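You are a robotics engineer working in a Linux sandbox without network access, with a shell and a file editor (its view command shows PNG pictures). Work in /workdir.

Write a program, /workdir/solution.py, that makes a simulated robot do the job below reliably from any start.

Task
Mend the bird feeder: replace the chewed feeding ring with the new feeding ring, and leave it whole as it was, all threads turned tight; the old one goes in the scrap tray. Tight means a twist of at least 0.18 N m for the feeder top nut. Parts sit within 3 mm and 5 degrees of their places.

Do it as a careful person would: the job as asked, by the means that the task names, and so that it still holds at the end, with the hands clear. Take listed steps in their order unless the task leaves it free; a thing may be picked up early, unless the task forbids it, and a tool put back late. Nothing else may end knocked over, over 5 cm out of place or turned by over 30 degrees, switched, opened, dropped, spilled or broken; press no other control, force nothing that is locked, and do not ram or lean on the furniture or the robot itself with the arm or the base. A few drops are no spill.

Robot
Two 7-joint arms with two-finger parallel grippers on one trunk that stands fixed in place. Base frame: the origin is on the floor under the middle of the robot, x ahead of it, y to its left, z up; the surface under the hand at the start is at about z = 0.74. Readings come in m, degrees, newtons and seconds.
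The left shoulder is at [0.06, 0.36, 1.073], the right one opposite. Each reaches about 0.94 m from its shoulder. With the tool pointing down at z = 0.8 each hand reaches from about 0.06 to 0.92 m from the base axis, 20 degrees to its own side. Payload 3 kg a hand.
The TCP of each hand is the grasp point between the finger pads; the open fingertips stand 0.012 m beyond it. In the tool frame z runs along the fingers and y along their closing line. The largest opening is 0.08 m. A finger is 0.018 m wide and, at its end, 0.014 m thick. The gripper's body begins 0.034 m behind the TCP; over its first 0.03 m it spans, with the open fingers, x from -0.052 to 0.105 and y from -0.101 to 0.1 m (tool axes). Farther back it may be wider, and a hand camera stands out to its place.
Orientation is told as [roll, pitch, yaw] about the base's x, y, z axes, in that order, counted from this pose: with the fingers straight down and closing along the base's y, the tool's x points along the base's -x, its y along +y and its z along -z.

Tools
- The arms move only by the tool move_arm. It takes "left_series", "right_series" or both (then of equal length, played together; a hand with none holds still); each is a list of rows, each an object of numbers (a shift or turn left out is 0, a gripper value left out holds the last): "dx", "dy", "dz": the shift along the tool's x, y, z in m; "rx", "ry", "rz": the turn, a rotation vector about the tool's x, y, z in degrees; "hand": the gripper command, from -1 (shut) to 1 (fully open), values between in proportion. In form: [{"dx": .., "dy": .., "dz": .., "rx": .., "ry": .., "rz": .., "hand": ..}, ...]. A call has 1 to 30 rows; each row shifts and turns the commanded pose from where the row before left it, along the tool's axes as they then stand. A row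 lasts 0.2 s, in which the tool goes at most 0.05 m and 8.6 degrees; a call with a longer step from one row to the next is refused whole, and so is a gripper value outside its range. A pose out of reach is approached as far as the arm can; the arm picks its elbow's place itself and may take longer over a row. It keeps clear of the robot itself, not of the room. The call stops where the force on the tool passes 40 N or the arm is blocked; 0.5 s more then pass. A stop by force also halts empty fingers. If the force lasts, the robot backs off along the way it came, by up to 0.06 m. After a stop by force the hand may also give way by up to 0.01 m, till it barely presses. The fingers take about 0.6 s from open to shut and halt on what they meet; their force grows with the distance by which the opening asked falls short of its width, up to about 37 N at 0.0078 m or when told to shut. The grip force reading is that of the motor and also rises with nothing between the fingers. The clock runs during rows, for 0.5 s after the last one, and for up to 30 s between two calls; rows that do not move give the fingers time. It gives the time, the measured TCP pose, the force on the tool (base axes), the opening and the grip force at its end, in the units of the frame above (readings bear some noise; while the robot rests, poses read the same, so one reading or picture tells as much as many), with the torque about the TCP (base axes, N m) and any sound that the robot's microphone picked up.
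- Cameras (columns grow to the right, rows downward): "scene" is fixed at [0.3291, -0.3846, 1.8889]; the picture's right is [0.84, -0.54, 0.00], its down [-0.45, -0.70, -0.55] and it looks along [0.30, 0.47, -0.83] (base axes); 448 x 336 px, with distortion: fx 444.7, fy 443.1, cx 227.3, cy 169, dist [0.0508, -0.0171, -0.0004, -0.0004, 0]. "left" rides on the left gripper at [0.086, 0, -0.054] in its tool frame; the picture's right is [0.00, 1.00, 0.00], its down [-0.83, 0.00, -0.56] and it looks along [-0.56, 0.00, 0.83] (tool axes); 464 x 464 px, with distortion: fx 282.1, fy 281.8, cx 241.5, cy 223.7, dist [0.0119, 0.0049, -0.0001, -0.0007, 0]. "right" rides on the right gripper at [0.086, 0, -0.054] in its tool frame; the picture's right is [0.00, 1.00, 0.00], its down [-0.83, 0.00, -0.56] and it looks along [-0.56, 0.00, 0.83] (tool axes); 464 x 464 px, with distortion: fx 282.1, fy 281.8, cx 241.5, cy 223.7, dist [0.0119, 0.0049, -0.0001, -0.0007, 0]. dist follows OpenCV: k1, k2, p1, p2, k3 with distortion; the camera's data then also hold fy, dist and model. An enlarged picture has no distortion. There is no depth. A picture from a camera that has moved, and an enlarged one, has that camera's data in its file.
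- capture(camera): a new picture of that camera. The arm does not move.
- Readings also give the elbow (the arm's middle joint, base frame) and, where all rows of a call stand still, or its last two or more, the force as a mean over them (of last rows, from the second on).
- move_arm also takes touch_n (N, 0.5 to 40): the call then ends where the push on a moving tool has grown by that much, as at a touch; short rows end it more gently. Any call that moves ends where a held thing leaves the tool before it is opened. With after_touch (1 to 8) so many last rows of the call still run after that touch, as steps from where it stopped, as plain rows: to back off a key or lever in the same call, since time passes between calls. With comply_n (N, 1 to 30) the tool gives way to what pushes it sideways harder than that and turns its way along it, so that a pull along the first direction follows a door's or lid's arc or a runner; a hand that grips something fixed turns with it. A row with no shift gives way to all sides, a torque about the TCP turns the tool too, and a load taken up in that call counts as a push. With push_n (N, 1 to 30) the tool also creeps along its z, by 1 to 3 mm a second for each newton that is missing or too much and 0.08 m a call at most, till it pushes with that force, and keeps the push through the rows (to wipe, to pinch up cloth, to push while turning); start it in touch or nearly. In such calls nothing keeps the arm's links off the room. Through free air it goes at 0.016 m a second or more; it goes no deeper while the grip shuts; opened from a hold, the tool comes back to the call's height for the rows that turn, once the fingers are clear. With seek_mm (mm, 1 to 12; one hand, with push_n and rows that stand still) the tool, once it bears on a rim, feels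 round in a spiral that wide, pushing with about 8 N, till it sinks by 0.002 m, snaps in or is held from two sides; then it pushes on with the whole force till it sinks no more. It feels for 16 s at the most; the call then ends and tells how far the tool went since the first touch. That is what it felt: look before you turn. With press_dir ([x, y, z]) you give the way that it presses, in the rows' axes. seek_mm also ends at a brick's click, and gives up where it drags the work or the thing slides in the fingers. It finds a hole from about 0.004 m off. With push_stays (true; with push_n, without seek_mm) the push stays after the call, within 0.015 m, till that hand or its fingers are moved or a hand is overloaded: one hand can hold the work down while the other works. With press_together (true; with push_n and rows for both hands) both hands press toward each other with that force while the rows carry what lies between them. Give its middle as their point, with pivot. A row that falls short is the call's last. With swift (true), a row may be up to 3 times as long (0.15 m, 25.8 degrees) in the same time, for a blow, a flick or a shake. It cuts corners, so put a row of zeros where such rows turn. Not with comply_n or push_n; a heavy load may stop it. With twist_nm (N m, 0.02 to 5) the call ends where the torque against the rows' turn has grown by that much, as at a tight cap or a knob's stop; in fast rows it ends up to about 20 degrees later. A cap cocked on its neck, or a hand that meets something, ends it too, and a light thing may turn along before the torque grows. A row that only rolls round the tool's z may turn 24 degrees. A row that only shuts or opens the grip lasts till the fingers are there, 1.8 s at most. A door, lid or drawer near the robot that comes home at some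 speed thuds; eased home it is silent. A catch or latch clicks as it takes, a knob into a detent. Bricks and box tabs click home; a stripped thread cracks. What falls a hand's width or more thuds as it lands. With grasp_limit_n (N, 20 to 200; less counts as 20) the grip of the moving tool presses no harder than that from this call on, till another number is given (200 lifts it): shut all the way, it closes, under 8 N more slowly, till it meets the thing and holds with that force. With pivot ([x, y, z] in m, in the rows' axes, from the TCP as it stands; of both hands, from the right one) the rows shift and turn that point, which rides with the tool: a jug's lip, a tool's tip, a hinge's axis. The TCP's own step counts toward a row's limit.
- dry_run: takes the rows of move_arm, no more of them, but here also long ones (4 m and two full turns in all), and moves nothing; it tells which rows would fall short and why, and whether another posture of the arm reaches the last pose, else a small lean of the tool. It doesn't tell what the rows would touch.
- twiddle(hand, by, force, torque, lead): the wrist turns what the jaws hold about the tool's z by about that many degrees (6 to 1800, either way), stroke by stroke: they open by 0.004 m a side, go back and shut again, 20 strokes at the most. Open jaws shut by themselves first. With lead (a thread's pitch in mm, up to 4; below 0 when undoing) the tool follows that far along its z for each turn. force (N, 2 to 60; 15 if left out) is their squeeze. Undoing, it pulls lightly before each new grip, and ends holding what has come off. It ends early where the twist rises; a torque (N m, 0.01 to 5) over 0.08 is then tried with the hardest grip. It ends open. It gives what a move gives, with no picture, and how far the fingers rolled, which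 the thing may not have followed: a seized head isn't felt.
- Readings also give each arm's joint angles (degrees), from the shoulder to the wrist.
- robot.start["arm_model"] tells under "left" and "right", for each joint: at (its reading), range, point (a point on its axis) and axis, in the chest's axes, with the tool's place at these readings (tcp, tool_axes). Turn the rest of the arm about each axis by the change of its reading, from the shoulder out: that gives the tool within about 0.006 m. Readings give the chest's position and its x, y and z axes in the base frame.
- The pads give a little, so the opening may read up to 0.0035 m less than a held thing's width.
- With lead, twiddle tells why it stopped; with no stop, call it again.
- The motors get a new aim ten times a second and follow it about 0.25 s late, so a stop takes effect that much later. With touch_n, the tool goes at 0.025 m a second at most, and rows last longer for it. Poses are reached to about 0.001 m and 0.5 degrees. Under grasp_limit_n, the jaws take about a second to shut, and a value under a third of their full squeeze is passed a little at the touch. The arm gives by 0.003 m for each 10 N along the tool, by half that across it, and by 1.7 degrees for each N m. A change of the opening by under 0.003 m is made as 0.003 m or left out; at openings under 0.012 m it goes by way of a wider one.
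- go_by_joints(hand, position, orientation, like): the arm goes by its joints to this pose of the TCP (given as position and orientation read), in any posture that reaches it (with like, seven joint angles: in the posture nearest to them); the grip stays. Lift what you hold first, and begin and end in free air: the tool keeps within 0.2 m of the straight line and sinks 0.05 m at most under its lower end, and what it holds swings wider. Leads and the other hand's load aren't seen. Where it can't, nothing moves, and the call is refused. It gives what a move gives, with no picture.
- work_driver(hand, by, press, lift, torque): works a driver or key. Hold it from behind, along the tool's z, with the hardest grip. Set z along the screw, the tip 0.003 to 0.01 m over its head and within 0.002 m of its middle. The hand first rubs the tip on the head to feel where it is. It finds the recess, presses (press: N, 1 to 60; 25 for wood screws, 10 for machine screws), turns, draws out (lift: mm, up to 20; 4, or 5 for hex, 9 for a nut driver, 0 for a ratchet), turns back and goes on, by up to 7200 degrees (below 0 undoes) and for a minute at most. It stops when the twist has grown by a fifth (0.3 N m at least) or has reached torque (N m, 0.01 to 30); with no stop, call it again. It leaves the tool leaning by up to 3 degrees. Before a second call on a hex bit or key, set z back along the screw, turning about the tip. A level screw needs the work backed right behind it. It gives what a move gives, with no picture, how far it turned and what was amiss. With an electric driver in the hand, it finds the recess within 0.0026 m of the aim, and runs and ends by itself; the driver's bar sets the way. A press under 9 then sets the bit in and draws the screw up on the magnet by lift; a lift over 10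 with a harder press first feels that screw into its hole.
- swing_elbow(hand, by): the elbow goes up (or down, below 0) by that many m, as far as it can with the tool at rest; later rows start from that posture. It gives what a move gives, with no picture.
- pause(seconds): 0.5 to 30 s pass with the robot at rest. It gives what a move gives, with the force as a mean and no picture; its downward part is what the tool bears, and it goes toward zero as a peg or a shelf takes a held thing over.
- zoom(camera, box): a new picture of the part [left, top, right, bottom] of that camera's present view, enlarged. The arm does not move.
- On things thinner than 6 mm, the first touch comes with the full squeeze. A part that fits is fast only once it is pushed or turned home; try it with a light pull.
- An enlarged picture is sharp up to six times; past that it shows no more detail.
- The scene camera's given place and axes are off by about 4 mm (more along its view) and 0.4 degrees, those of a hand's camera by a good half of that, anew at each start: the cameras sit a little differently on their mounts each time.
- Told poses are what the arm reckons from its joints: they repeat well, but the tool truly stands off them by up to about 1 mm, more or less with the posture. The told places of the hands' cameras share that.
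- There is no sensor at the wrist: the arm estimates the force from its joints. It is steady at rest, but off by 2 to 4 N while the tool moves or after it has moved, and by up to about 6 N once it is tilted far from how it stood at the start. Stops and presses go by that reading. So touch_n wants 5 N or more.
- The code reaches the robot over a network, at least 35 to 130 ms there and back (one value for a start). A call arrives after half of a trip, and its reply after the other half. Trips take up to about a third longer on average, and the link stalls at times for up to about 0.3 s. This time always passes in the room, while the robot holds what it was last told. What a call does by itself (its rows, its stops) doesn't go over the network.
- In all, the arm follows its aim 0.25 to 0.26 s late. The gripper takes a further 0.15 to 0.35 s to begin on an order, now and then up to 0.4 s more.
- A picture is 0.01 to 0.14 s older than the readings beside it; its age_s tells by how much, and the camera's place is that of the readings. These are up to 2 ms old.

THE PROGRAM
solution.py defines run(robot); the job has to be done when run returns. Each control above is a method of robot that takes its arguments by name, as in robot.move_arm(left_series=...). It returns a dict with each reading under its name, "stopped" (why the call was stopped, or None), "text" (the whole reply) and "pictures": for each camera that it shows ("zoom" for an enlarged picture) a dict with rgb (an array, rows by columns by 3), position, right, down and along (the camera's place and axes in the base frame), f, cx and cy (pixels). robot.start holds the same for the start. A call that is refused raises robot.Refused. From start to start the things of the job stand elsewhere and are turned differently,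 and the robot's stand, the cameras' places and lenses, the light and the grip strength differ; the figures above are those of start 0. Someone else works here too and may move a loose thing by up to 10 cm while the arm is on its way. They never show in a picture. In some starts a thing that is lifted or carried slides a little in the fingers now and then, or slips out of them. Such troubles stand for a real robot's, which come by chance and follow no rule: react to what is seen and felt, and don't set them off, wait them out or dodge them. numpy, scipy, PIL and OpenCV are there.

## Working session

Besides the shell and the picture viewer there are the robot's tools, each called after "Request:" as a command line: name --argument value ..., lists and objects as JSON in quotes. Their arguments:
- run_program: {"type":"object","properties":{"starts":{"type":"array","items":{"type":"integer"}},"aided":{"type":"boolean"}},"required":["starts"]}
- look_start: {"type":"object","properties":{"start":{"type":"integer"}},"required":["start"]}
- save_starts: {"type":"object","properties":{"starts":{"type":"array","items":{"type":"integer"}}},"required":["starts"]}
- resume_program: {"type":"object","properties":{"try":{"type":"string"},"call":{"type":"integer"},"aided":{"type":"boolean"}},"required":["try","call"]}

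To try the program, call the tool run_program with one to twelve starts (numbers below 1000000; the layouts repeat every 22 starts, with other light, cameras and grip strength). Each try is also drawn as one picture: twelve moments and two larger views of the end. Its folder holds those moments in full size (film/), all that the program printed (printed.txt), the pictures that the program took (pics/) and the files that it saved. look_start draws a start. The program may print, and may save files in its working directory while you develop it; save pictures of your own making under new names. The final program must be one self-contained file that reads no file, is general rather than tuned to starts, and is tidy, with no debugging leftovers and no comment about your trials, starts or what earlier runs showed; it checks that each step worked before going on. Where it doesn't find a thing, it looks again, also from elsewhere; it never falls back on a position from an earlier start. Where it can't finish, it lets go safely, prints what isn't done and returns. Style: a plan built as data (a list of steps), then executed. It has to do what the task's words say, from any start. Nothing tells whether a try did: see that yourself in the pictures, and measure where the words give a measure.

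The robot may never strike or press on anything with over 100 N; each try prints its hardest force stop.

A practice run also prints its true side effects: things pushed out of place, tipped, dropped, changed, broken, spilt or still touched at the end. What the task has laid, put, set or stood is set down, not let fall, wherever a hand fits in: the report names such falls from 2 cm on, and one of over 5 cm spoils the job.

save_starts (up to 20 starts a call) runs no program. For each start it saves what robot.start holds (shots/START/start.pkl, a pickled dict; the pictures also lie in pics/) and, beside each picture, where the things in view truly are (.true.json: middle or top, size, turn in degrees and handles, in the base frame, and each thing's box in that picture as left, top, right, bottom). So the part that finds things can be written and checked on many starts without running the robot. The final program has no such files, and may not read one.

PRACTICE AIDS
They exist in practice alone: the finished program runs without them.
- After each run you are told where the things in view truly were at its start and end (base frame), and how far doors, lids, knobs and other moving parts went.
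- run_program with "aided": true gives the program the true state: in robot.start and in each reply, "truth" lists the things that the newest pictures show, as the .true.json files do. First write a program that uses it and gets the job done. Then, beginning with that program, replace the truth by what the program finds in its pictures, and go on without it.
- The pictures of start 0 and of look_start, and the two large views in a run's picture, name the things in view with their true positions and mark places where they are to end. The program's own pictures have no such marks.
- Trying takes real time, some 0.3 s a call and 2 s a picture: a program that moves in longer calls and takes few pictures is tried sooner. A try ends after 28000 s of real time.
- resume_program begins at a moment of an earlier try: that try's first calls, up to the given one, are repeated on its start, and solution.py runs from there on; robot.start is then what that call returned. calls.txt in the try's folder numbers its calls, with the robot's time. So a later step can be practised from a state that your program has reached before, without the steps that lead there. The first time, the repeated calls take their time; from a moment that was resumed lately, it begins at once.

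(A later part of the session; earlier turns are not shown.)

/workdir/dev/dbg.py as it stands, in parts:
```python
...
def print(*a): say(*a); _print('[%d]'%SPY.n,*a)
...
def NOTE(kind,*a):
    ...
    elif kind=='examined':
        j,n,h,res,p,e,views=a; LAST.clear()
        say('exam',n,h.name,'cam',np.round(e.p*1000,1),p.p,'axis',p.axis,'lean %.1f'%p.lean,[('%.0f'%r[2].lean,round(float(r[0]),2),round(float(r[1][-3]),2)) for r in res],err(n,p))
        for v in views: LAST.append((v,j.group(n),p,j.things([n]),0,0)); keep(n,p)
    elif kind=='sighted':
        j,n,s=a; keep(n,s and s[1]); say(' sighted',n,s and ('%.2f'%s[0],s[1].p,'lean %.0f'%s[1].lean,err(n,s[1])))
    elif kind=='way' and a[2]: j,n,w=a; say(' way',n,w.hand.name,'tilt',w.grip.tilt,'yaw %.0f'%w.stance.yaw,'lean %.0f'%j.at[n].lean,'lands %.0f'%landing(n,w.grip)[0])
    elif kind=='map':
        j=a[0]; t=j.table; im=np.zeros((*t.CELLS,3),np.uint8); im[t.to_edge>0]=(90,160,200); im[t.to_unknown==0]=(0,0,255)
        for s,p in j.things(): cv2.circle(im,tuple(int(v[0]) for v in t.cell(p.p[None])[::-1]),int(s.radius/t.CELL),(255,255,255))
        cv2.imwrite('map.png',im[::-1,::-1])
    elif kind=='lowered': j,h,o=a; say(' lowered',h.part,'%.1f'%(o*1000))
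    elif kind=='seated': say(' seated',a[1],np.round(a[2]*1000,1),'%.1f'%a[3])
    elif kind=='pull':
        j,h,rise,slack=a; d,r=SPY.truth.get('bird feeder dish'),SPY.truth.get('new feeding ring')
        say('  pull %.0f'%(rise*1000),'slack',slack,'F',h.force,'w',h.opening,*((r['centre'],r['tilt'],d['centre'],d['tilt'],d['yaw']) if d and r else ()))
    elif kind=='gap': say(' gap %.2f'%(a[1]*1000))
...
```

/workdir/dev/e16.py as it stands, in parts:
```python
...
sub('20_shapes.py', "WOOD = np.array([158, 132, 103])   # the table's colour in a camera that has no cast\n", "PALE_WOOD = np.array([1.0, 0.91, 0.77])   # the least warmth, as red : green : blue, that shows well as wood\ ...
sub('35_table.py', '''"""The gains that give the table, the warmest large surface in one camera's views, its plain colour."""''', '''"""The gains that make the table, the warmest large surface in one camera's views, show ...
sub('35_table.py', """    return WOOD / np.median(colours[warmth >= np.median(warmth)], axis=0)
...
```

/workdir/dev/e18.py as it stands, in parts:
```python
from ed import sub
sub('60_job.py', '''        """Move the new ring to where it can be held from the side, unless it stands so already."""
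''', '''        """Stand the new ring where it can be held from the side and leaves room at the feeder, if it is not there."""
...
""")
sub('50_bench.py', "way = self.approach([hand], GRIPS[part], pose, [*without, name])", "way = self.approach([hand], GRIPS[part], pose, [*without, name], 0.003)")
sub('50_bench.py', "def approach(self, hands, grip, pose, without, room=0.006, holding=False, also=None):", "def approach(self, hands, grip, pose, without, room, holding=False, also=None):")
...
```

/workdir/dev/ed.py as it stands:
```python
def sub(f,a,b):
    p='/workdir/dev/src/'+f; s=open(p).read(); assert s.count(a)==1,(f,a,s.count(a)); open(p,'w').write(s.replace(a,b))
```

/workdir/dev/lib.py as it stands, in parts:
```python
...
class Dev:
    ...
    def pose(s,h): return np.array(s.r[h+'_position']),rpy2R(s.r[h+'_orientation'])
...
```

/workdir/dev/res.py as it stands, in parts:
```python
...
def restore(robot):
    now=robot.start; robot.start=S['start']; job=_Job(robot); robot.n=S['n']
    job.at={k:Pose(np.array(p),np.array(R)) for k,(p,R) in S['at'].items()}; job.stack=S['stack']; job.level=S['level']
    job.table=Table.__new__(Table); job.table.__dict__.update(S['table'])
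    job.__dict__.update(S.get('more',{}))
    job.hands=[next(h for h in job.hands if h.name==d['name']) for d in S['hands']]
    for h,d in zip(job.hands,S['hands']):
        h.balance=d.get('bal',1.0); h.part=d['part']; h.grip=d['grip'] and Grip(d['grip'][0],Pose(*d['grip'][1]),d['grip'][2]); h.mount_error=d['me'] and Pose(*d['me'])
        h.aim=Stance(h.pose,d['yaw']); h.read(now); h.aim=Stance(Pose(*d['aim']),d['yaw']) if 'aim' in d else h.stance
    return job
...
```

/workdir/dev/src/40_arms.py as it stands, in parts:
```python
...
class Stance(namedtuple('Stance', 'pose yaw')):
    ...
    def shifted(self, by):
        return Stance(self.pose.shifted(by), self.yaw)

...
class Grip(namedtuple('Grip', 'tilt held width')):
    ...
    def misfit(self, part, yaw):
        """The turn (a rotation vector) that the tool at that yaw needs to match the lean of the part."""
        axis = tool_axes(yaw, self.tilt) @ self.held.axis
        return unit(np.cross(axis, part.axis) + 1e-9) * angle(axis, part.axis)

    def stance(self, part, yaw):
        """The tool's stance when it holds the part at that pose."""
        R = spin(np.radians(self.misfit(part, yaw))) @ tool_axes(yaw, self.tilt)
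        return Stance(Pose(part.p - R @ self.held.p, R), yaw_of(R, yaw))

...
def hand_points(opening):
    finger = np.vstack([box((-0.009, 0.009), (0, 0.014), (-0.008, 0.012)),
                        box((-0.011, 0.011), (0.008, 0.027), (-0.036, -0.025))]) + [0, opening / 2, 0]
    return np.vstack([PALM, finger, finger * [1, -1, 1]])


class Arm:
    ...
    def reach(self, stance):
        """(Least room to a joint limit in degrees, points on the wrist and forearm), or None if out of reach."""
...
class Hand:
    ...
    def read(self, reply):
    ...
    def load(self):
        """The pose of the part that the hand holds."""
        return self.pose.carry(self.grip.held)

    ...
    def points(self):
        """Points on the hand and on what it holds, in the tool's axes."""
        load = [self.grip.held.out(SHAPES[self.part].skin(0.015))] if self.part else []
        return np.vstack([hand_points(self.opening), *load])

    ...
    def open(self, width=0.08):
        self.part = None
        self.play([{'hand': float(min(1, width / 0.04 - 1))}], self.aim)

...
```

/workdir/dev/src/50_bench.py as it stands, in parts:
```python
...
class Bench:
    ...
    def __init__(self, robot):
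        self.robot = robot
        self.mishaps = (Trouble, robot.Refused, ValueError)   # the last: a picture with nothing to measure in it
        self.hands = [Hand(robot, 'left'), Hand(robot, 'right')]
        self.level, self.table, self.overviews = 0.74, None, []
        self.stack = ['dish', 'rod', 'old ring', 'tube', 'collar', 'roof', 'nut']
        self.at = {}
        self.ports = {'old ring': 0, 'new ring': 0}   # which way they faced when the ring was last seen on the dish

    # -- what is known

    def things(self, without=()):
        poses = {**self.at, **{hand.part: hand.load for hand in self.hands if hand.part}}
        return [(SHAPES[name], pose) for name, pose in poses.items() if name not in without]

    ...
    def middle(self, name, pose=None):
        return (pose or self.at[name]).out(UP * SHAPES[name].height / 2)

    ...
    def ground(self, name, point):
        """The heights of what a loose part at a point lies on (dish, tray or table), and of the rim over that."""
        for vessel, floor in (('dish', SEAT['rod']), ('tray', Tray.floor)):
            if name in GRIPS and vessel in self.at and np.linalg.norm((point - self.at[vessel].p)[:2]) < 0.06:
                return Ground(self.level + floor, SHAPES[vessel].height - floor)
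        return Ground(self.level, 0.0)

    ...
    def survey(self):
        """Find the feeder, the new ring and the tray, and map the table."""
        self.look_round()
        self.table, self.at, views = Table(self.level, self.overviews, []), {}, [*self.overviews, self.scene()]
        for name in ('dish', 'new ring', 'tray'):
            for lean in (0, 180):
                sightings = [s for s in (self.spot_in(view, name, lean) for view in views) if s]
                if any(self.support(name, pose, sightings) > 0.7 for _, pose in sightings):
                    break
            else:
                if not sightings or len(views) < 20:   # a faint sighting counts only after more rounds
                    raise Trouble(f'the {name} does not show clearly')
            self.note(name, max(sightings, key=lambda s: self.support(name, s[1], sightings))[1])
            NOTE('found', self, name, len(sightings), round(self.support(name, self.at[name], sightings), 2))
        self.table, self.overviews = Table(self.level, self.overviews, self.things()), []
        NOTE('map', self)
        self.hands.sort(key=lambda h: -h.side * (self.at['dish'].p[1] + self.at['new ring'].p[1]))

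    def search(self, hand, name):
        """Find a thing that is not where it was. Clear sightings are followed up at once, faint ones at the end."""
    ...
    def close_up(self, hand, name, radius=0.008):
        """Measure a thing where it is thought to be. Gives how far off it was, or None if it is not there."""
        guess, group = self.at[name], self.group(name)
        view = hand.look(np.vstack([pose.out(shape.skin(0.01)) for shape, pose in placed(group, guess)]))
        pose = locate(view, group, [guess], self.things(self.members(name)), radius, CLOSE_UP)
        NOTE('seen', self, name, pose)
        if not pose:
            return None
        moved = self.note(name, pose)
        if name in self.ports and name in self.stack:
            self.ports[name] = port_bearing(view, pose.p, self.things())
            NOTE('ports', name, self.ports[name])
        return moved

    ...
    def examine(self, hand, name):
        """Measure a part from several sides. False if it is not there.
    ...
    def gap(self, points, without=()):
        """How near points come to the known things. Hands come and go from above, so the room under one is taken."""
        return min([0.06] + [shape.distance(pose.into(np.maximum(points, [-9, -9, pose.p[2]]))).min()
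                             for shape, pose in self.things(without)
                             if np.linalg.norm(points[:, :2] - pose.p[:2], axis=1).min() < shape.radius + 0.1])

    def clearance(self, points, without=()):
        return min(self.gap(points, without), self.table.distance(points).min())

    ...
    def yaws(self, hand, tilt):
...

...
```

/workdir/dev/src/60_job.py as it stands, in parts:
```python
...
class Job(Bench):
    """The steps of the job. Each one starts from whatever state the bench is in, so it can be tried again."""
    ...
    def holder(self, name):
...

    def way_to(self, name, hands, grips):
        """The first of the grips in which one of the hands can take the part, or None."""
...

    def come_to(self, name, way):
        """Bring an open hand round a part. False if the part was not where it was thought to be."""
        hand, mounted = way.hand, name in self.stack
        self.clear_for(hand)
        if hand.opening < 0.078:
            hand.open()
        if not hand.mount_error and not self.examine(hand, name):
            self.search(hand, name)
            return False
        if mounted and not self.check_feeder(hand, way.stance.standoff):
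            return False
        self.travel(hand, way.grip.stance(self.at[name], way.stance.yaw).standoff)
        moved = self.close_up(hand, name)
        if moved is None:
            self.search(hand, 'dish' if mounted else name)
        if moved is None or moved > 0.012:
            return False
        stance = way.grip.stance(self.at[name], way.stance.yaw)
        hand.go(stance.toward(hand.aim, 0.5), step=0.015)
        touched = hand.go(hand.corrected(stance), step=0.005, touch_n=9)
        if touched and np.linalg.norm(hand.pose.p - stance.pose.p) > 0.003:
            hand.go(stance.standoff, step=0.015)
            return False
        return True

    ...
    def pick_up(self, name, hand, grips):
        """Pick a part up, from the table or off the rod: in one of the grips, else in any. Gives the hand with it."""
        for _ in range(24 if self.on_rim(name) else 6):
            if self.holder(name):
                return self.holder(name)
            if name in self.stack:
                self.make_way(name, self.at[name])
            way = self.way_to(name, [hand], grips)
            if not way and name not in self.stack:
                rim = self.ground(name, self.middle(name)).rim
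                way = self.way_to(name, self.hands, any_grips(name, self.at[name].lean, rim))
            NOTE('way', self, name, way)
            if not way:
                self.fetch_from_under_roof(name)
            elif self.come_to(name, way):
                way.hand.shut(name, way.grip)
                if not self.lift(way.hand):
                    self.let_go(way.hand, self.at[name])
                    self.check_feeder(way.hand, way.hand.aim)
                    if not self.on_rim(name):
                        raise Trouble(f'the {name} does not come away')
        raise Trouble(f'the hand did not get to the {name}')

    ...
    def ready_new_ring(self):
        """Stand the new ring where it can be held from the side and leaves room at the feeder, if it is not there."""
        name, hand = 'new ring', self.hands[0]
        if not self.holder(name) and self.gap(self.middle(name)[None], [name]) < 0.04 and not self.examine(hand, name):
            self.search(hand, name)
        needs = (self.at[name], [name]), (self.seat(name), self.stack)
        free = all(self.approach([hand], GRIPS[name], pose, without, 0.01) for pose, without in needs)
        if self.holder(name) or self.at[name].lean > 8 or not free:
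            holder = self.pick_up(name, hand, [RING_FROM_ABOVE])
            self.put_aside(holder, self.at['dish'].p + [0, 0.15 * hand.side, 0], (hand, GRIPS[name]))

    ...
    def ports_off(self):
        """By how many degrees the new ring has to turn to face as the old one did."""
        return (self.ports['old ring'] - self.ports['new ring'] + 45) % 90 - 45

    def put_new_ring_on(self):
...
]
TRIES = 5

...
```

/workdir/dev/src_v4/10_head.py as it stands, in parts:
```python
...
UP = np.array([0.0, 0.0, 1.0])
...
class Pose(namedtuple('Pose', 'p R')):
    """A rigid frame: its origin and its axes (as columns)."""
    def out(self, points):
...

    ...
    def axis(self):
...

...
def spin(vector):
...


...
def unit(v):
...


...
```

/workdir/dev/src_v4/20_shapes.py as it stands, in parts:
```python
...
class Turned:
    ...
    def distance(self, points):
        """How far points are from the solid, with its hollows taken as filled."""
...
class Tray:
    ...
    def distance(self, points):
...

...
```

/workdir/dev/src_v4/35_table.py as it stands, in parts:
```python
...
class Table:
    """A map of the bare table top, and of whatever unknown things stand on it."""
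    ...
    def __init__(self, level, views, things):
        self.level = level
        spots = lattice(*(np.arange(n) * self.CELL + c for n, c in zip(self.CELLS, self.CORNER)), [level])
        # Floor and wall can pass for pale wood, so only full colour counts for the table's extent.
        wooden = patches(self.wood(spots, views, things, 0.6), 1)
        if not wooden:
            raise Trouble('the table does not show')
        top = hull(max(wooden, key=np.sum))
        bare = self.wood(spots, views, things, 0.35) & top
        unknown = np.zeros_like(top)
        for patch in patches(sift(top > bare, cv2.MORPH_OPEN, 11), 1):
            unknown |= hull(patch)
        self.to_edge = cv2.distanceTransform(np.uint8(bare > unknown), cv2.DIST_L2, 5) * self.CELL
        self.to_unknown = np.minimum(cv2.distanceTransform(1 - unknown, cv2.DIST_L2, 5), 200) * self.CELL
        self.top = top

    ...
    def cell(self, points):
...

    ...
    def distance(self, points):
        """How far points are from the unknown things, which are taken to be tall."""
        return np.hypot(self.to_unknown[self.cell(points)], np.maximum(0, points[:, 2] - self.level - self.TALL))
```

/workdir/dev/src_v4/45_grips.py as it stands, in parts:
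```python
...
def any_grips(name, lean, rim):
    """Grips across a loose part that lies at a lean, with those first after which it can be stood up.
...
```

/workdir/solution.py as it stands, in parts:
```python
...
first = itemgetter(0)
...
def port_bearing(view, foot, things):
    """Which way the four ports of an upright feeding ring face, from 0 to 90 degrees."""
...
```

```bash
cd /workdir/dev; cat vis.py | head -40; cat > t27.py <<'E'
from vis import *
import sys
S=pickle.load(open('/workdir/runs/058_start146/snaps.pkl','rb'))['put the new ring on']
class R: start=S['start']; Refused=Exception
job=Job(R); job.at={k:Pose(np.array(p),np.array(Q)) for k,(p,Q) in S['at'].items()}; job.stack=S['stack']; job.level=S['level']
job.table=Table.__new__(Table); job.table.__dict__.update(S['table'])
ax=unit(np.array([0.3508,0.1024,0.9309])); job.at['new ring']=Pose(np.array([0.8145,0.3558,0.7501]),spin(unit(np.cross(UP,ax))*np.arccos(ax[2])))
name='new ring'; pose=job.at[name]; hand=job.hands[0]
print(job.table.distance(job.middle(name)[None]), job.ground(name,job.middle(name)))
for g in any_grips(name,pose.lean,0):
    for yaw in job.yaws(hand,g.tilt):
        mis=np.linalg.norm(g.misfit(pose,yaw))
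        if mis>35: continue
        st=g.stance(pose,yaw); pts=hand_points(0.08)
        r=hand.arm.reach(st)
        print(g.tilt,yaw,'mis %.0f'%mis,'gap',[round(1000*job.gap(s.pose.out(pts),[name])) for s in (st,st.standoff)],'unk',[round(1000*job.table.distance(s.pose.out(pts)).min()) for s in (st,st.standoff)],'low %.0f'%(1000*(st.pose.out(pts)[:,2].min()-job.level)),'reach',r and round(r[0]), r and round(1000*job.clearance(r[1])), bool(hand.arm.reach(st.shifted(UP*0.2))), st.pose.axis.round(2))
E
python t27.py
```

```text
import glob,json,os,sys,pickle,time
from PIL import Image
for f in sorted(glob.glob('/workdir/dev/src/[1-6]*.py')): exec(compile(open(f).read(),f,'exec'))
np.set_printoptions(precision=4,suppress=True,linewidth=200)
def loadpic(base):
    p=json.load(open(base+'.json')); p['rgb']=np.array(Image.open(base+'.png').convert('RGB')); return p
def overlay(view,model,others=[],k=2,col=(0,255,255)):
    im=cv2.resize(view.rgb.astype(np.uint8),None,fx=k,fy=k,interpolation=cv2.INTER_CUBIC)
    pts,n=view.outline(model,others)
    for u in view.pixels(pts): cv2.circle(im,tuple(np.round(((u+0.5)*k-0.5)*4).astype(int).tolist()),4,col,-1,cv2.LINE_AA,2)
    return im
def sheet(ims,out,cols=3):
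    h=max(i.shape[0] for i in ims);w=max(i.shape[1] for i in ims)
    W=np.zeros((h*((len(ims)+cols-1)//cols),w*cols,3),np.uint8)
    for k,i in enumerate(ims): W[h*(k//cols):h*(k//cols)+i.shape[0],w*(k%cols):w*(k%cols)+i.shape[1]]=i
    Image.fromarray(W).save(out)
def toolpose(d,h): return Pose(np.array(d[h+'_position']),Rotation.from_euler('xyz',d[h+'_orientation'],degrees=True).as_matrix()@FINGERS_DOWN)
def NOTE(*a): pass
[0.025] Ground(floor=np.float64(0.7410213175298984), rim=0.0)
0 -90 mis 34 gap [18, 60] unk [0, 0] low 2 reach None None False [-0.3  -0.46 -0.84]
0 -75 mis 30 gap [19, 47] unk [0, 0] low 2 reach None None False [-0.21 -0.44 -0.87]
0 -60 mis 26 gap [18, 36] unk [0, 0] low 3 reach 22 0 True [-0.13 -0.4  -0.91]
0 -45 mis 21 gap [17, 32] unk [0, 0] low 6 reach 30 7 True [-0.07 -0.34 -0.94]
0 -30 mis 17 gap [15, 50] unk [0, 0] low 9 reach 33 20 True [-0.02 -0.27 -0.96]
0 -15 mis 11 gap [15, 60] unk [0, 0] low 13 reach 35 32 True [ 0.01 -0.18 -0.98]
0 0 mis 6 gap [20, 28] unk [0, 0] low 18 reach 35 39 True [ 0.02 -0.1  -1.  ]
0 15 mis 0 gap [4, 4] unk [0, 0] low 23 reach 35 37 True [ 0.   -0.01 -1.  ]
0 30 mis 5 gap [6, 8] unk [0, 0] low 19 reach 33 35 True [-0.03  0.08 -1.  ]
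0 45 mis 10 gap [20, 39] unk [0, 0] low 14 reach 30 20 True [-0.08  0.15 -0.99]
0 60 mis 16 gap [16, 60] unk [0, 0] low 10 reach 24 10 True [-0.15  0.21 -0.97]
0 75 mis 21 gap [17, 42] unk [0, 0] low 6 reach None None False [-0.22  0.25 -0.94]
0 90 mis 25 gap [18, 30] unk [0, 0] low 4 reach None None False [-0.31  0.27 -0.91]
25 -90 mis 34 gap [20, 41] unk [0, 0] low 4 reach None None False [-0.36 -0.04 -0.93]
25 -75 mis 30 gap [20, 45] unk [0, 0] low 4 reach None None False [-0.37 -0.04 -0.93]
25 -60 mis 26 gap [19, 45] unk [0, 0] low 4 reach None None False [-0.38 -0.05 -0.92]
25 -45 mis 21 gap [17, 60] unk [0, 0] low 5 reach None None False [-0.39 -0.06 -0.92]
25 -30 mis 17 gap [18, 60] unk [0, 0] low 8 reach None None False [-0.4  -0.07 -0.91]
25 -15 mis 11 gap [18, 60] unk [0, 0] low 11 reach None None False [-0.41 -0.09 -0.91]
25 0 mis 6 gap [20, 60] unk [0, 0] low 15 reach None None False [-0.41 -0.1  -0.91]
25 15 mis 0 gap [25, 59] unk [0, 0] low 20 reach None None False [-0.41 -0.12 -0.91]
25 30 mis 5 gap [25, 59] unk [0, 0] low 16 reach None None False [-0.4  -0.13 -0.91]
25 45 mis 10 gap [20, 60] unk [0, 0] low 12 reach None None False [-0.39 -0.14 -0.91]
25 60 mis 16 gap [19, 60] unk [0, 0] low 8 reach None None False [-0.38 -0.15 -0.91]
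25 75 mis 21 gap [19, 60] unk [0, 0] low 6 reach None None False [-0.37 -0.16 -0.92]
25 90 mis 25 gap [19, 53] unk [0, 0] low 4 reach None None False [-0.35 -0.16 -0.92]
48 80 mis 22 gap [16, 60] unk [0, 0] low 4 reach None None False [-0.4  -0.52 -0.75]
48 90 mis 25 gap [17, 60] unk [0, 0] low 3 reach None None False [-0.33 -0.53 -0.78]
48 100 mis 28 gap [18, 60] unk [0, 0] low 2 reach None None False [-0.26 -0.53 -0.8 ]
48 110 mis 31 gap [18, 51] unk [0, 0] low 2 reach None None False [-0.19 -0.52 -0.83]
48 120 mis 33 gap [18, 43] unk [0, 0] low 2 reach 16 0 True [-0.12 -0.5  -0.86]
65 80 mis 22 gap [17, 60] unk [0, 0] low 4 reach None None False [-0.39 -0.74 -0.55]
65 90 mis 25 gap [18, 60] unk [0, 0] low 3 reach None None False [-0.29 -0.76 -0.59]
65 100 mis 28 gap [18, 60] unk [0, 0] low 2 reach None None False [-0.17 -0.76 -0.63]
65 110 mis 31 gap [18, 60] unk [0, 0] low 2 reach None None True [-0.07 -0.74 -0.67]
65 120 mis 33 gap [18, 46] unk [0, 0] low 2 reach 28 0 True [ 0.04 -0.7  -0.72]
0 -180 mis 6 gap [20, 59] unk [0, 0] low 18 reach 26 30 True [ 0.02 -0.1  -1.  ]
0 -165 mis 0 gap [28, 60] unk [0, 0] low 23 reach 36 37 True [ 0.   -0.01 -1.  ]
0 -150 mis 5 gap [27, 59] unk [0, 0] low 19 reach 34 33 True [-0.03  0.08 -1.  ]
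0 -135 mis 10 gap [20, 60] unk [0, 0] low 14 reach 30 20 True [-0.08  0.15 -0.99]
0 -120 mis 16 gap [16, 60] unk [0, 0] low 10 reach 23 10 True [-0.15  0.21 -0.97]
0 -105 mis 21 gap [17, 42] unk [0, 0] low 6 reach None None False [-0.22  0.25 -0.94]
0 -90 mis 25 gap [18, 30] unk [0, 0] low 4 reach None None False [-0.31  0.27 -0.91]
0 -75 mis 30 gap [19, 41] unk [0, 0] low 2 reach None None False [-0.4   0.26 -0.88]
0 -60 mis 33 gap [18, 51] unk [0, 0] low 2 reach None None False [-0.48  0.23 -0.84]
0 90 mis 34 gap [18, 60] unk [0, 0] low 2 reach None None False [-0.3  -0.46 -0.84]
-25 -180 mis 6 gap [20, 60] unk [0, 0] low 15 reach None None False [-0.41 -0.1  -0.91]
-25 -165 mis 0 gap [25, 60] unk [0, 0] low 20 reach None None False [-0.41 -0.12 -0.91]
-25 -150 mis 5 gap [25, 60] unk [0, 0] low 16 reach None None False [-0.4  -0.13 -0.91]
-25 -135 mis 10 gap [20, 60] unk [0, 0] low 12 reach None None False [-0.39 -0.14 -0.91]
-25 -120 mis 16 gap [19, 60] unk [0, 0] low 8 reach None None False [-0.38 -0.15 -0.91]
-25 -105 mis 21 gap [19, 60] unk [0, 0] low 6 reach None None False [-0.37 -0.16 -0.92]
-25 -90 mis 25 gap [19, 53] unk [0, 0] low 4 reach None None False [-0.35 -0.16 -0.92]
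-25 -75 mis 30 gap [20, 44] unk [0, 0] low 4 reach None None False [-0.34 -0.16 -0.93]
-25 -60 mis 33 gap [21, 44] unk [0, 0] low 4 reach None None False [-0.32 -0.16 -0.93]
-25 90 mis 34 gap [20, 41] unk [0, 0] low 4 reach None None False [-0.36 -0.04 -0.93]
25 -180 mis 6 gap [23, 24] unk [0, 0] low 15 reach 41 19 True [ 0.44 -0.07 -0.9 ]
25 -165 mis 0 gap [12, 15] unk [0, 0] low 20 reach 44 13 True [ 0.41  0.1  -0.91]
25 -150 mis 5 gap [11, 14] unk [0, 0] low 16 reach 42 8 True [ 0.34  0.27 -0.9 ]
25 -135 mis 10 gap [24, 33] unk [0, 0] low 12 reach 38 23 True [ 0.24  0.41 -0.88]
25 -120 mis 16 gap [18, 22] unk [0, 0] low 8 reach 33 8 True [ 0.11  0.53 -0.84]
25 -105 mis 21 gap [10, 10] unk [0, 0] low 5 reach 24 25 True [-0.04  0.61 -0.79]
25 -90 mis 25 gap [15, 22] unk [0, 0] low 3 reach None None False [-0.21  0.65 -0.73]
25 -75 mis 30 gap [18, 43] unk [0, 0] low 2 reach None None False [-0.38  0.64 -0.67]
25 -60 mis 33 gap [18, 60] unk [0, 0] low 2 reach None None False [-0.55  0.58 -0.6 ]
25 90 mis 34 gap [18, 60] unk [0, 0] low 2 reach None None False [-0.18 -0.79 -0.59]
48 90 mis 34 gap [21, 60] unk [0, 0] low -11 reach None None True [-0.05 -0.97 -0.25]
48 100 mis 32 gap [20, 60] unk [0, 0] low -9 reach 14 0 True [ 0.11 -0.94 -0.31]
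48 110 mis 29 gap [20, 58] unk [0, 0] low -6 reach 28 5 True [ 0.25 -0.89 -0.37]
48 120 mis 26 gap [10, 39] unk [0, 0] low -2 reach 35 20 True [ 0.38 -0.82 -0.43]
48 130 mis 23 gap [5, 21] unk [0, 0] low 2 reach 39 35 True [ 0.5  -0.72 -0.48]
48 140 mis 20 gap [2, 2] unk [0, 0] low 6 reach 42 49 True [ 0.59 -0.61 -0.53]
-25 -90 mis 34 gap [18, 60] unk [0, 0] low -18 reach None None False [-0.18 -0.79 -0.59]
-25 -75 mis 30 gap [18, 56] unk [0, 0] low -7 reach 21 0 True [-0.01 -0.76 -0.65]
-25 -60 mis 26 gap [17, 35] unk [0, 0] low 2 reach 33 5 True [ 0.15 -0.68 -0.72]
-25 -45 mis 21 gap [14, 15] unk [0, 0] low 4 reach 39 30 True [ 0.28 -0.56 -0.78]
-25 -30 mis 17 gap [7, 12] unk [0, 0] low 7 reach 43 26 True [ 0.37 -0.41 -0.83]
-25 -15 mis 11 gap [12, 27] unk [0, 0] low 11 reach 44 8 True [ 0.42 -0.24 -0.87]
-25 0 mis 6 gap [17, 25] unk [0, 5] low 15 reach 43 7 True [ 0.44 -0.07 -0.9 ]
-25 15 mis 0 gap [0, 0] unk [0, 10] low 20 reach 42 5 True [ 0.41  0.1  -0.91]
-25 30 mis 5 gap [2, 3] unk [0, 0] low 16 reach 39 0 True [ 0.34  0.27 -0.9 ]
-25 45 mis 10 gap [13, 33] unk [0, 0] low 12 reach 36 19 True [ 0.24  0.41 -0.88]
-25 60 mis 16 gap [6, 22] unk [0, 0] low 8 reach 31 6 True [ 0.11  0.53 -0.84]
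-25 75 mis 21 gap [5, 10] unk [0, 0] low 5 reach 23 25 True [-0.04  0.61 -0.79]
-25 90 mis 25 gap [15, 22] unk [0, 0] low 3 reach None None False [-0.21  0.65 -0.73]
65 90 mis 34 gap [16, 60] unk [0, 0] low -23 reach None None True [ 0.06 -1.    0.02]
65 100 mis 32 gap [16, 58] unk [0, 0] low -20 reach 12 11 True [ 0.22 -0.97 -0.04]
65 110 mis 29 gap [9, 52] unk [0, 0] low -17 reach 25 20 True [ 0.38 -0.92 -0.11]
65 120 mis 26 gap [0, 42] unk [0, 0] low -14 reach 32 35 True [ 0.52 -0.84 -0.17]
65 130 mis 23 gap [0, 21] unk [0, 0] low -9 reach 37 48 True [ 0.64 -0.74 -0.23]
65 140 mis 20 gap [0, 0] unk [0, 0] low -5 reach 40 59 True [ 0.74 -0.61 -0.28]
```

```bash
cd /workdir/dev; python - <<'E'
from ed import sub
sub('35_table.py','''        self.to_unknown = np.minimum(cv2.distanceTransform(1 - unknown, cv2.DIST_L2, 5), 200) * self.CELL
''','''        outside, inside = (np.minimum(cv2.distanceTransform(m, cv2.DIST_L2, 5), 200) for m in (1 - unknown, unknown))
        self.to_unknown = (outside - inside) * self.CELL
''')
sub('35_table.py','''        return np.hypot(self.to_unknown[self.cell(points)], np.maximum(0, points[:, 2] - self.level - self.TALL))
''','''        return np.hypot(*np.maximum(0, [self.to_unknown[self.cell(points)], points[:, 2] - self.level - self.TALL]))

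    @contextlib.contextmanager
    def trimmed(self, by):
        """Take the unknown things to be that much slimmer for a while."""
        self.to_unknown += by
        try:
            yield
        finally:
            self.to_unknown -= by
''')
sub('60_job.py','''    def come_to(self, name, way):
''','''    def any_way_to(self, name):
        """A way to take a loose part in any grip; as a last resort, one that passes close by an unknown thing."""
        grips = any_grips(name, self.at[name].lean, self.ground(name, self.middle(name)).rim)
        for trim in (0.0, 0.01, 0.02):
            with self.table.trimmed(trim):
                way = self.way_to(name, self.hands, grips)
            if way:
                return way
        return None

    def come_to(self, name, way):
''')
sub('60_job.py','''                rim = self.ground(name, self.middle(name)).rim
                way = self.way_to(name, self.hands, any_grips(name, self.at[name].lean, rim))
''','''                way = self.any_way_to(name)
''')
sub('60_job.py','''        if not self.holder(name) and self.gap(self.middle(name)[None], [name]) < 0.04 and not self.examine(hand, name):
            self.search(hand, name)
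''','''        if not self.holder(name) and (self.ring_by_dish or self.hemmed_in(name)) and not self.examine(hand, name):
            self.search(hand, name)
''')
sub('50_bench.py','''        self.table, self.overviews = Table(self.level, self.overviews, self.things()), []
''','''        self.table, self.overviews = Table(self.level, self.overviews, self.things()), []
        self.ring_by_dish = self.hemmed_in('new ring')
''')
sub('50_bench.py','''        self.ports = {'old ring': 0, 'new ring': 0}   # which way they faced when the ring was last seen on the dish
''','''        self.ports = {'old ring': 0, 'new ring': 0}   # which way they faced when the ring was last seen on the dish
        self.ring_by_dish = False   # then the new ring may be caught on the rim, and move with the feeder
''')
sub('50_bench.py','''    def clearance(self, points, without=()):
''','''    def hemmed_in(self, name):
        return bool(self.gap(self.middle(name)[None], [name]) < 0.04)

    def clearance(self, points, without=()):
''')
E
sed -i 's/im\[t.to_unknown==0\]/im[t.to_unknown<=0]/' dbg.py
python mkres.py 058_start146 'get the new ring ready'
python - <<'E'
s=open('/workdir/dev/res.py').read()
s=s.replace("    job.__dict__.update(S.get('more',{}))\n","    job.__dict__.update(S.get('more',{})); job.ring_by_dish=True\n    u=np.uint8(job.table.to_unknown==0); job.table.to_unknown=job.table.to_unknown-cv2.distanceTransform(u,cv2.DIST_L2,5)*0.005\n")
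open('/workdir/dev/res.py','w').write(s)
E
./build.sh dev res.py
```

```text
resume 058_start146 call 146 get the new ring ready
```

Request:
resume_program --try "058_start146" --call 146 --aided true

```text
start 146: the program ran to its end; ended at 746 s after 269 calls; force stops 0; side effects: none; picture: runs/059_start146/film.png
truly, at the start (base frame, m): bird feeder dish middle [0.639, 0.379, 0.822], turned -75.0 degrees; new feeding ring middle [0.623, 0.47, 0.766], turned -66.0 degrees; seed tube middle [0.638, 0.378, 0.818], turned -74.0 degrees; feeder roof middle [0.639, 0.378, 0.87], turned -73.0 degrees; feeder top nut middle [0.639, 0.377, 0.903], turned -75.0 degrees; chewed feeding ring middle [0.638, 0.38, 0.768], turned -74.0 degrees; feeder scrap top [0.65, -0.08, 0.744], turned -90.0 degrees; scrap tray middle [0.65, -0.08, 0.755], turned -90.0 degrees
truly, at the end (base frame, m): bird feeder dish middle [0.716, 0.317, 0.821], turned -139.0 degrees; new feeding ring middle [0.717, 0.316, 0.766], turned -140.0 degrees; seed tube middle [0.717, 0.316, 0.816], turned -135.0 degrees; tube collar middle [0.716, 0.316, 0.859], turned 155.0 degrees; feeder roof middle [0.717, 0.318, 0.868], turned 149.0 degrees; feeder top nut middle [0.716, 0.317, 0.902], turned 62.0 degrees; chewed feeding ring middle [0.649, -0.078, 0.762], turned -149.0 degrees; feeder scrap top [0.65, -0.08, 0.744], turned -90.0 degrees; rack end middle [0.454, -0.8, 0.8], turned -90.0 degrees
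[415] The feeder is mended and the chewed ring is in the scrap tray.
```

```bash
cd /workdir/dev; sed -n '1,/STEP take the tube/p' ../runs/059_start146/log.txt | cut -c1-220; sed -n '/\[14[0-9] /,/STEP put the new/p' ../runs/058_start150/log.txt | cut -c1-200
```

```text
[146 0s] STEP get the new ring ready cpu 1
[155 269s]  sighted new ring ('0.74', array([0.8086, 0.363 , 0.7503]), 'lean 23', 'err [ 1.5  0.  -0.2] tilt 24 yaw -101.0')
[163 295s] exam new ring left cam [ 1.8  0.2 -8.1] [0.8074 0.3631 0.7512] axis [0.383  0.1191 0.916 ] lean 23.6 [('24', 0.76, 0.74), ('155', 0.68, 0.63)] err [0.3 0.2 0.7] tilt 24 yaw -101.0
[163 295s]  way new ring left tilt -25 yaw 3 lean 24 lands 24
[165 308s]  seen new ring [0.8073 0.3634 0.7515] lean 23.7 0.80/0.67 err [0.2 0.5 1. ] tilt 24 yaw -101.0
[167 312s]   mv l [0.8181 0.3674 0.777 ] yaw 5 d [-0.2  0.3  0.2] F [0.  2.3 1.4] T [-0.18  0.04  0.12] w 0.0801 {'touch_n': 9} 
[169 315s]   pull 8 slack 1.5 F [0.8 1.2 1.2] w 0.0564 [0.817, 0.367, 0.775] 23 [0.714, 0.318, 0.821] 0 -138.0
[170 316s]   pull 13 slack 1.5 F [-0.7  1.5  0.8] w 0.0564 [0.819, 0.368, 0.779] 23 [0.714, 0.318, 0.821] 0 -138.0
[171 318s]   pull 18 slack 1.5 F [0.7 1.9 0.9] w 0.0564 [0.821, 0.368, 0.784] 23 [0.714, 0.318, 0.821] 0 -138.0
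[172 318s]  held new ring off [-0.7  0.7 -0.7] tilt 1.3 0.77/0.57 0.53/0.71 err [-0.1  0.7 -0.2] tilt 23 yaw -100.0
[172 318s]  spot new ring [0.62  0.57  0.741]
[174 322s]  held new ring off [-0.2 -0.2 -0.1] tilt 0.6 0.80/0.63 err [0.1 0.5 0.2] tilt 23 yaw -105.0
[175 324s]   mv l [0.6242 0.57   0.7872] yaw 0 d [-0.3  1.2  0.3] F [0.8 1.5 0.1] T [-0.13  0.17  0.12] w 0.0564 {'touch_n': 8} 
[176 326s]   mv l [0.6244 0.5696 0.7774] yaw 0 d [-0.1  0.8  7.8] F [-0.1  1.7  1.7] T [-0.22 -0.02  0.15] w 0.0564 {'touch_n': 6} stopped in row 8 (left hand): TOUCH; the commanded pose now lies on the row's line, as fa
[176 326s]  lowered new ring -1.5
[180 330s]  seen new ring [0.6203 0.5705 0.7403] lean 0.1 0.86/0.88 err [0.3 0.5 0.3] tilt 0 yaw -101.0
[180 330s]   joints left [ -44.   20.  -19.   89.   -9.   -7. -108.] [ 14.  54.  23. 133.  64.  69.  66.]
[180 330s] STEP take the tube off cpu 18
[140 254s]   mv l [0.6591 0.4333 0.8128] yaw 110 d [ 0.2  0.9 -1.8] F [ 2.6 -0.7 -1.8] T [ 0.08 -0.04  0.02] w 0.0468 {'touch_n': 8} 
[141 256s]   mv l [0.6594 0.4336 0.805 ] yaw 110 d [0.3 0.3 8.9] F [ 2.9 -0.7 -0.4] T [0.19 0.06 0.05] w 0.0468 {'touch_n': 6} stopped in row 7 (left hand): TOUCH; the commanded pose now lies on the r
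[141 256s]  lowered tube -0.1
[145 260s]  seen tube [0.6609 0.4305 0.7409] lean 0.3 0.85/1.00 err [-0.3 -0.4  0.9] tilt 0 yaw -159.0
[145 260s]   joints left [ -9.  20. -19. 106.  78.  53.  31.] [ 15.  44.  -5. 119. 103.  82.  50.]
[145 260s] STEP take the chewed ring off cpu 31
[145 260s]  way old ring left tilt 65 yaw 110 lean 0 lands 0
[147 262s]  seen dish [0.6845 0.1317 0.7419] lean 0.3 0.85/0.78 err [ 0.1 -0.3  1.5] tilt 0 yaw -159.0
[149 264s]  seen old ring [0.6841 0.1318 0.7488] lean 0.4 0.90/0.78 err [-0.  -0.2  0.8] tilt 0 yaw -159.0
[149 264s] ports old ring 20
[151 269s]   mv l [0.6824 0.1346 0.7845] yaw 110 d [-0.4 -0.6 -0.7] F [ 2.8 -0.4 -0.1] T [0.01 0.02 0.17] w 0.0797 {'touch_n': 9} 
[153 272s]   mv l [0.6818 0.1339 0.7975] yaw 110 d [-1.  -1.3  0.3] F [ 2.3 -2.2 -0.7] T [0.1  0.01 0.05] w 0.0346 {'touch_n': 12} stopped in row 5 (left hand): the held thing left the tool; 
[153 272s] Trouble: the old ring slipped out of the fingers.
[155 276s]  way old ring left tilt 65 yaw 110 lean 0 lands 0
[157 277s]  seen dish [0.6874 0.133  0.7419] lean 0.3 0.52/0.51 err [ 0.  -0.   1.5] tilt 0 yaw -159.0
[159 279s]  seen old ring [0.6956 0.1357 0.7481] lean 0.6 0.58/0.75 err [ 2.6 -0.1 -4.9] tilt 10 yaw -155.0
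[159 279s] ports old ring 86
[161 284s]   mv l [0.6942 0.1388 0.7844] yaw 110 d [-0.   0.3 -0.1] F [ 3.1 -1.  -1. ] T [-0.07  0.11  0.11] w 0.0799 {'touch_n': 9} 
[163 287s]   mv l [0.6941 0.1389 0.7964] yaw 110 d [-0.1  0.4 -0.1] F [ 2.  -1.1 -2.3] T [-0.05 -0.14  0.1 ] w 0.0562 {'touch_n': 12} 
[165 290s]  held old ring off [0.8 0.5 0.6] tilt 0.6 0.55/0.79 0.56/0.76 0.46/0.76 err [ 0.9 -0.4 -3.2] tilt 9 yaw -156.0
[165 290s]  spot old ring [ 0.6    -0.13    0.7409]
[166 295s]   mv l [ 0.5997 -0.1266  0.8838] yaw 100 d [-0.2  0.5 77.2] F [ 2.6 -1.9 -0.3] T [-0.05  0.03 -0.06] w 0.0  stopped in row 13 (left hand): the held thing left the tool; 
[166 295s] Trouble: the old ring slipped out of the fingers.
[169 298s]  sighted old ring ('0.77', array([ 0.564 , -0.1524,  0.7384]), 'lean 0', 'err [-0.  -0.4 -1.6] tilt 0 yaw -177.0')
[178 321s] exam old ring left cam [ 0.5 -1.5 -0.2] [ 0.5639 -0.1521  0.741 ] axis [0.0015 0.0035 1.    ] lean 0.2 [('0', 0.88, 0.87), ('178', 0.57, 0.59)] err [-0.1 -0.1  1. ] tilt 0 yaw -177.0
[178 321s]  way old ring left tilt 65 yaw 110 lean 0 lands 0
[180 329s]  seen old ring [ 0.5636 -0.1517  0.7404] lean 0.5 0.86/0.77 err [-0.5  0.4  0.4] tilt 0 yaw -177.0
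[182 333s]   mv l [ 0.5625 -0.1484  0.7766] yaw 110 d [0.4 0.4 0.1] F [ 2.5 -0.9  0.4] T [0.18 0.05 0.11] w 0.0799 {'touch_n': 9} 
[184 336s]   mv l [ 0.5622 -0.1483  0.7883] yaw 110 d [ 0.1  0.5 -0.2] F [ 2.6 -0.1 -1. ] T [-0.02  0.08 -0.2 ] w 0.0559 {'touch_n': 12} 
[185 336s]  held old ring off [ 0.5  0.1 -0.1] tilt 0.3 0.71/0.74 err [-0.7 -0.   0.2] tilt 0 yaw -177.0
[185 336s]  spot old ring [ 0.6    -0.11    0.7409]
[186 340s]   mv l [ 0.6002 -0.1073  0.8079] yaw 90 d [ 0.2 -0.3  0.8] F [ 2.4 -0.7  0.4] T [ 0.19 -0.09 -0.03] w 0.0463  stopped in row 12 (left hand): the held thing left the tool; 
[186 340s] Trouble: the old ring slipped out of the fingers.
[189 343s]  sighted old ring ('0.79', array([ 0.5926, -0.1264,  0.7391]), 'lean 1', 'err [-0.5 -1.3 -0.9] tilt 0 yaw 143.0')
[198 366s] exam old ring left cam [ 0.5 -1.5 -0.2] [ 0.592  -0.1259  0.7409] axis [0.0017 0.0038 1.    ] lean 0.2 [('0', 0.87, 0.87), ('174', 0.52, 0.59)] err [-1.  -0.8  0.9] tilt 0 yaw 143.0
[198 366s]  way old ring left tilt 65 yaw 90 lean 0 lands 0
[200 375s]  seen old ring [ 0.5924 -0.1257  0.7405] lean 0.5 0.79/0.73 err [-0.7 -0.6  0.5] tilt 0 yaw 143.0
[202 379s]   mv l [ 0.592  -0.122   0.7767] yaw 90 d [-0.5  0.4  0.2] F [ 2.7 -1.1  0.8] T [ 0.18 -0.05 -0.09] w 0.0799 {'touch_n': 9} 
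[204 382s]   mv l [ 0.5919 -0.1225  0.7888] yaw 90 d [-0.6 -0.1  0.3] F [ 3.3 -1.2 -1.3] T [ 0.1   0.1  -0.34] w 0.0552 {'touch_n': 12} 
[205 382s]  held old ring off [ 0. -0. -0.] tilt 0.6 0.70/0.74 err [-1.   0.3  0.7] tilt 0 yaw 143.0
[205 382s]  spot old ring [ 0.6    -0.11    0.7409]
[207 385s]  held old ring off [ 0.2 -0.2 -0. ] tilt 0.3 0.71/0.89 0.70/0.79 err [-0.1 -0.   0.5] tilt 0 yaw 143.0
[208 387s]   mv l [ 0.599  -0.1066  0.7851] yaw 90 d [-1.   0.1  0.5] F [ 2.2 -1.6  1.1] T [ 0.28 -0.03 -0.04] w 0.0552 {'touch_n': 8} 
[209 389s]   mv l [ 0.5995 -0.1072  0.7766] yaw 90 d [-0.5 -0.5  9. ] F [ 1.5 -1.3  1. ] T [ 0.09 -0.03  0.02] w 0.0552 {'touch_n': 6} stopped in row 8 (left hand): TOUCH; the commanded pose now lies 
[209 389s]  lowered old ring -0.5
[213 393s]  seen old ring [ 0.6    -0.111   0.7405] lean 0.6 0.76/0.72 err [-0.2  0.1  0.5] tilt 0 yaw 143.0
[213 393s]   joints left [ 11.  20. -26.  83.  -9.  19. -55.] [ 62.  52.  10. 119. 136.  58. 110.]
[213 393s] STEP put the new ring on cpu 63
```

View /workdir/runs/059_start146/film.png

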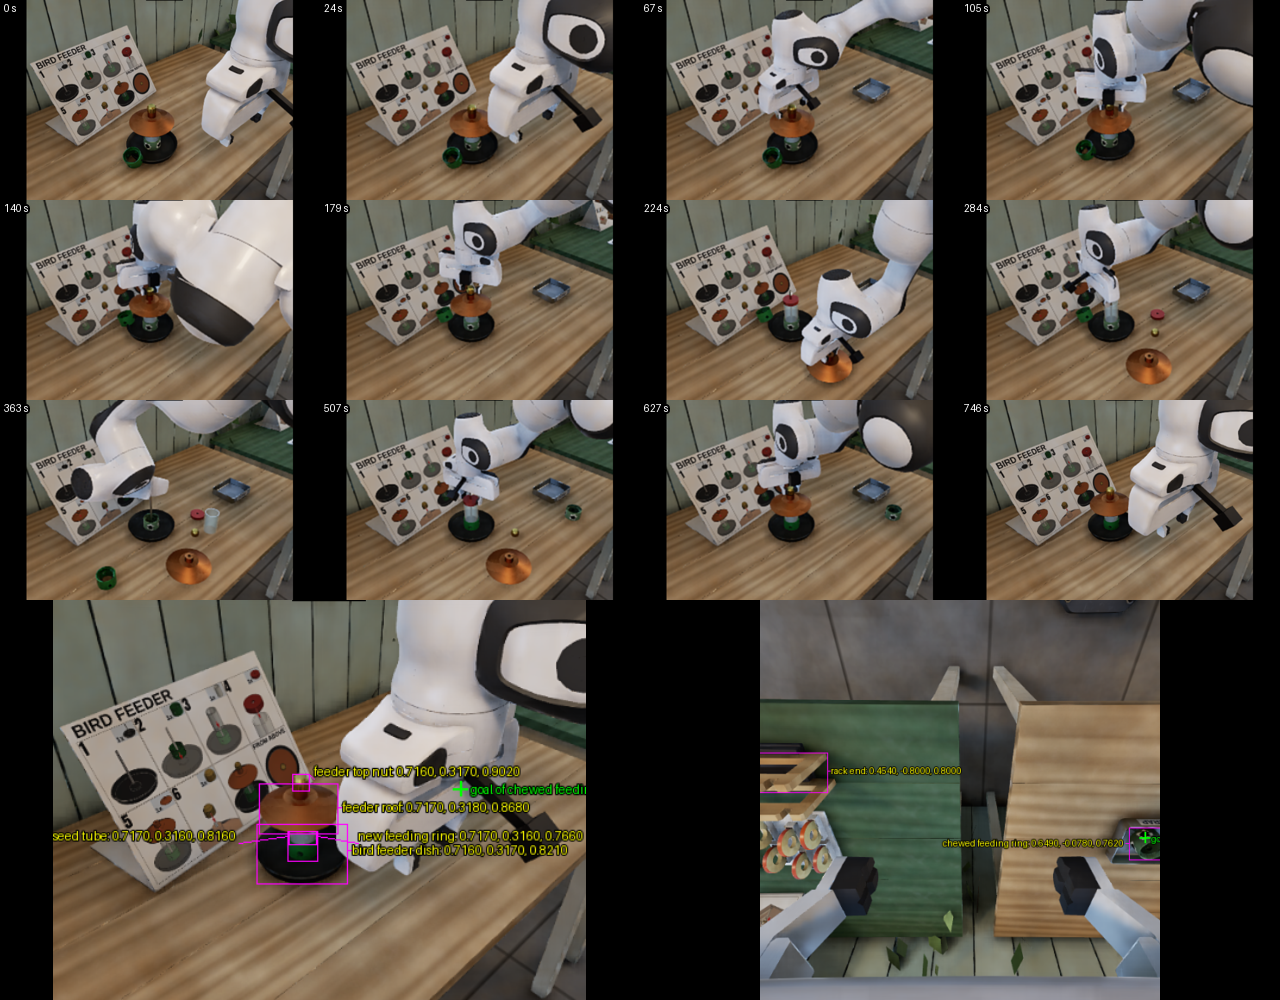

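```bash
cd /workdir/dev; python - <<'E'
from ed import sub
sub('50_bench.py','''        self.ports = {'old ring': 0, 'new ring': 0}   # which way they faced when the ring was last seen on the dish
''','''        self.ports = {'old ring': [], 'new ring': []}   # which way they faced, each time the ring was seen on the dish
''')
sub('50_bench.py','''            self.ports[name] = port_bearing(view, pose.p, self.things())
''','''            self.ports[name].append(port_bearing(view, pose.p, self.things()))
''')
sub('60_job.py','''        """By how many degrees the new ring has to turn to face as the old one did."""
        return (self.ports['old ring'] - self.ports['new ring'] + 45) % 90 - 45
''','''        """By how many degrees the new ring has to turn to face as the old one did at first."""
        old, new = self.ports['old ring'], self.ports['new ring']
        return (old[0] - new[-1] + 45) % 90 - 45 if old and new else 0
''')
sub('60_job.py','TRIES = 5','TRIES = 8')
E
./build.sh final; cd ..; wc -l solution.py; awk 'length>120{print FILENAME": "FNR": "length}' solution.py; grep -n "NOTE\|truth\|open(.*['\"]r\|pickle\|start [0-9]" solution.py; python -m pyflakes solution.py 2>&1 | head; python - <<'E'
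import ast,collections,re
src=open('/workdir/solution.py').read(); t=ast.parse(src)
words=collections.Counter(re.findall(r'[A-Za-z_]\w*',src))
defs=[n.name for n in ast.walk(t) if isinstance(n,(ast.FunctionDef,ast.ClassDef))]+[x.id for n in ast.walk(t) if isinstance(n,ast.Assign) for tt in n.targets for x in ast.walk(tt) if isinstance(x,ast.Name)]+[x.attr for n in ast.walk(t) if isinstance(n,ast.Assign) for tt in n.targets for x in ast.walk(tt) if isinstance(x,ast.Attribute)]
print([d for d in set(defs) if words[d]<2])
for f in ast.walk(t):
    if isinstance(f,ast.FunctionDef):
        st={n.id for n in ast.walk(f) if isinstance(n,ast.Name) and isinstance(n.ctx,ast.Store)}|{a.arg for a in f.args.args}
        ld={n.id for n in ast.walk(f) if isinstance(n,ast.Name) and isinstance(n.ctx,ast.Load)}
        if st-ld-{'_','self'}: print(f.name,st-ld-{'_','self'})
E
tail -5 solution.py; grep -n -B3 -A3 "^# ------" solution.py | grep -c '^[0-9]*-$'
```

```text
1911 solution.py
python3.13: No module named pyflakes
[]
edges {'eye'}
        if perform(job, step, arguments):
            job.give_up()
            print('Not done: ' + '; '.join(title for title, *_ in PLAN[index:]) + '.')
            return
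    print('The feeder is mended and the chewed ring is in the scrap tray.')
20
```

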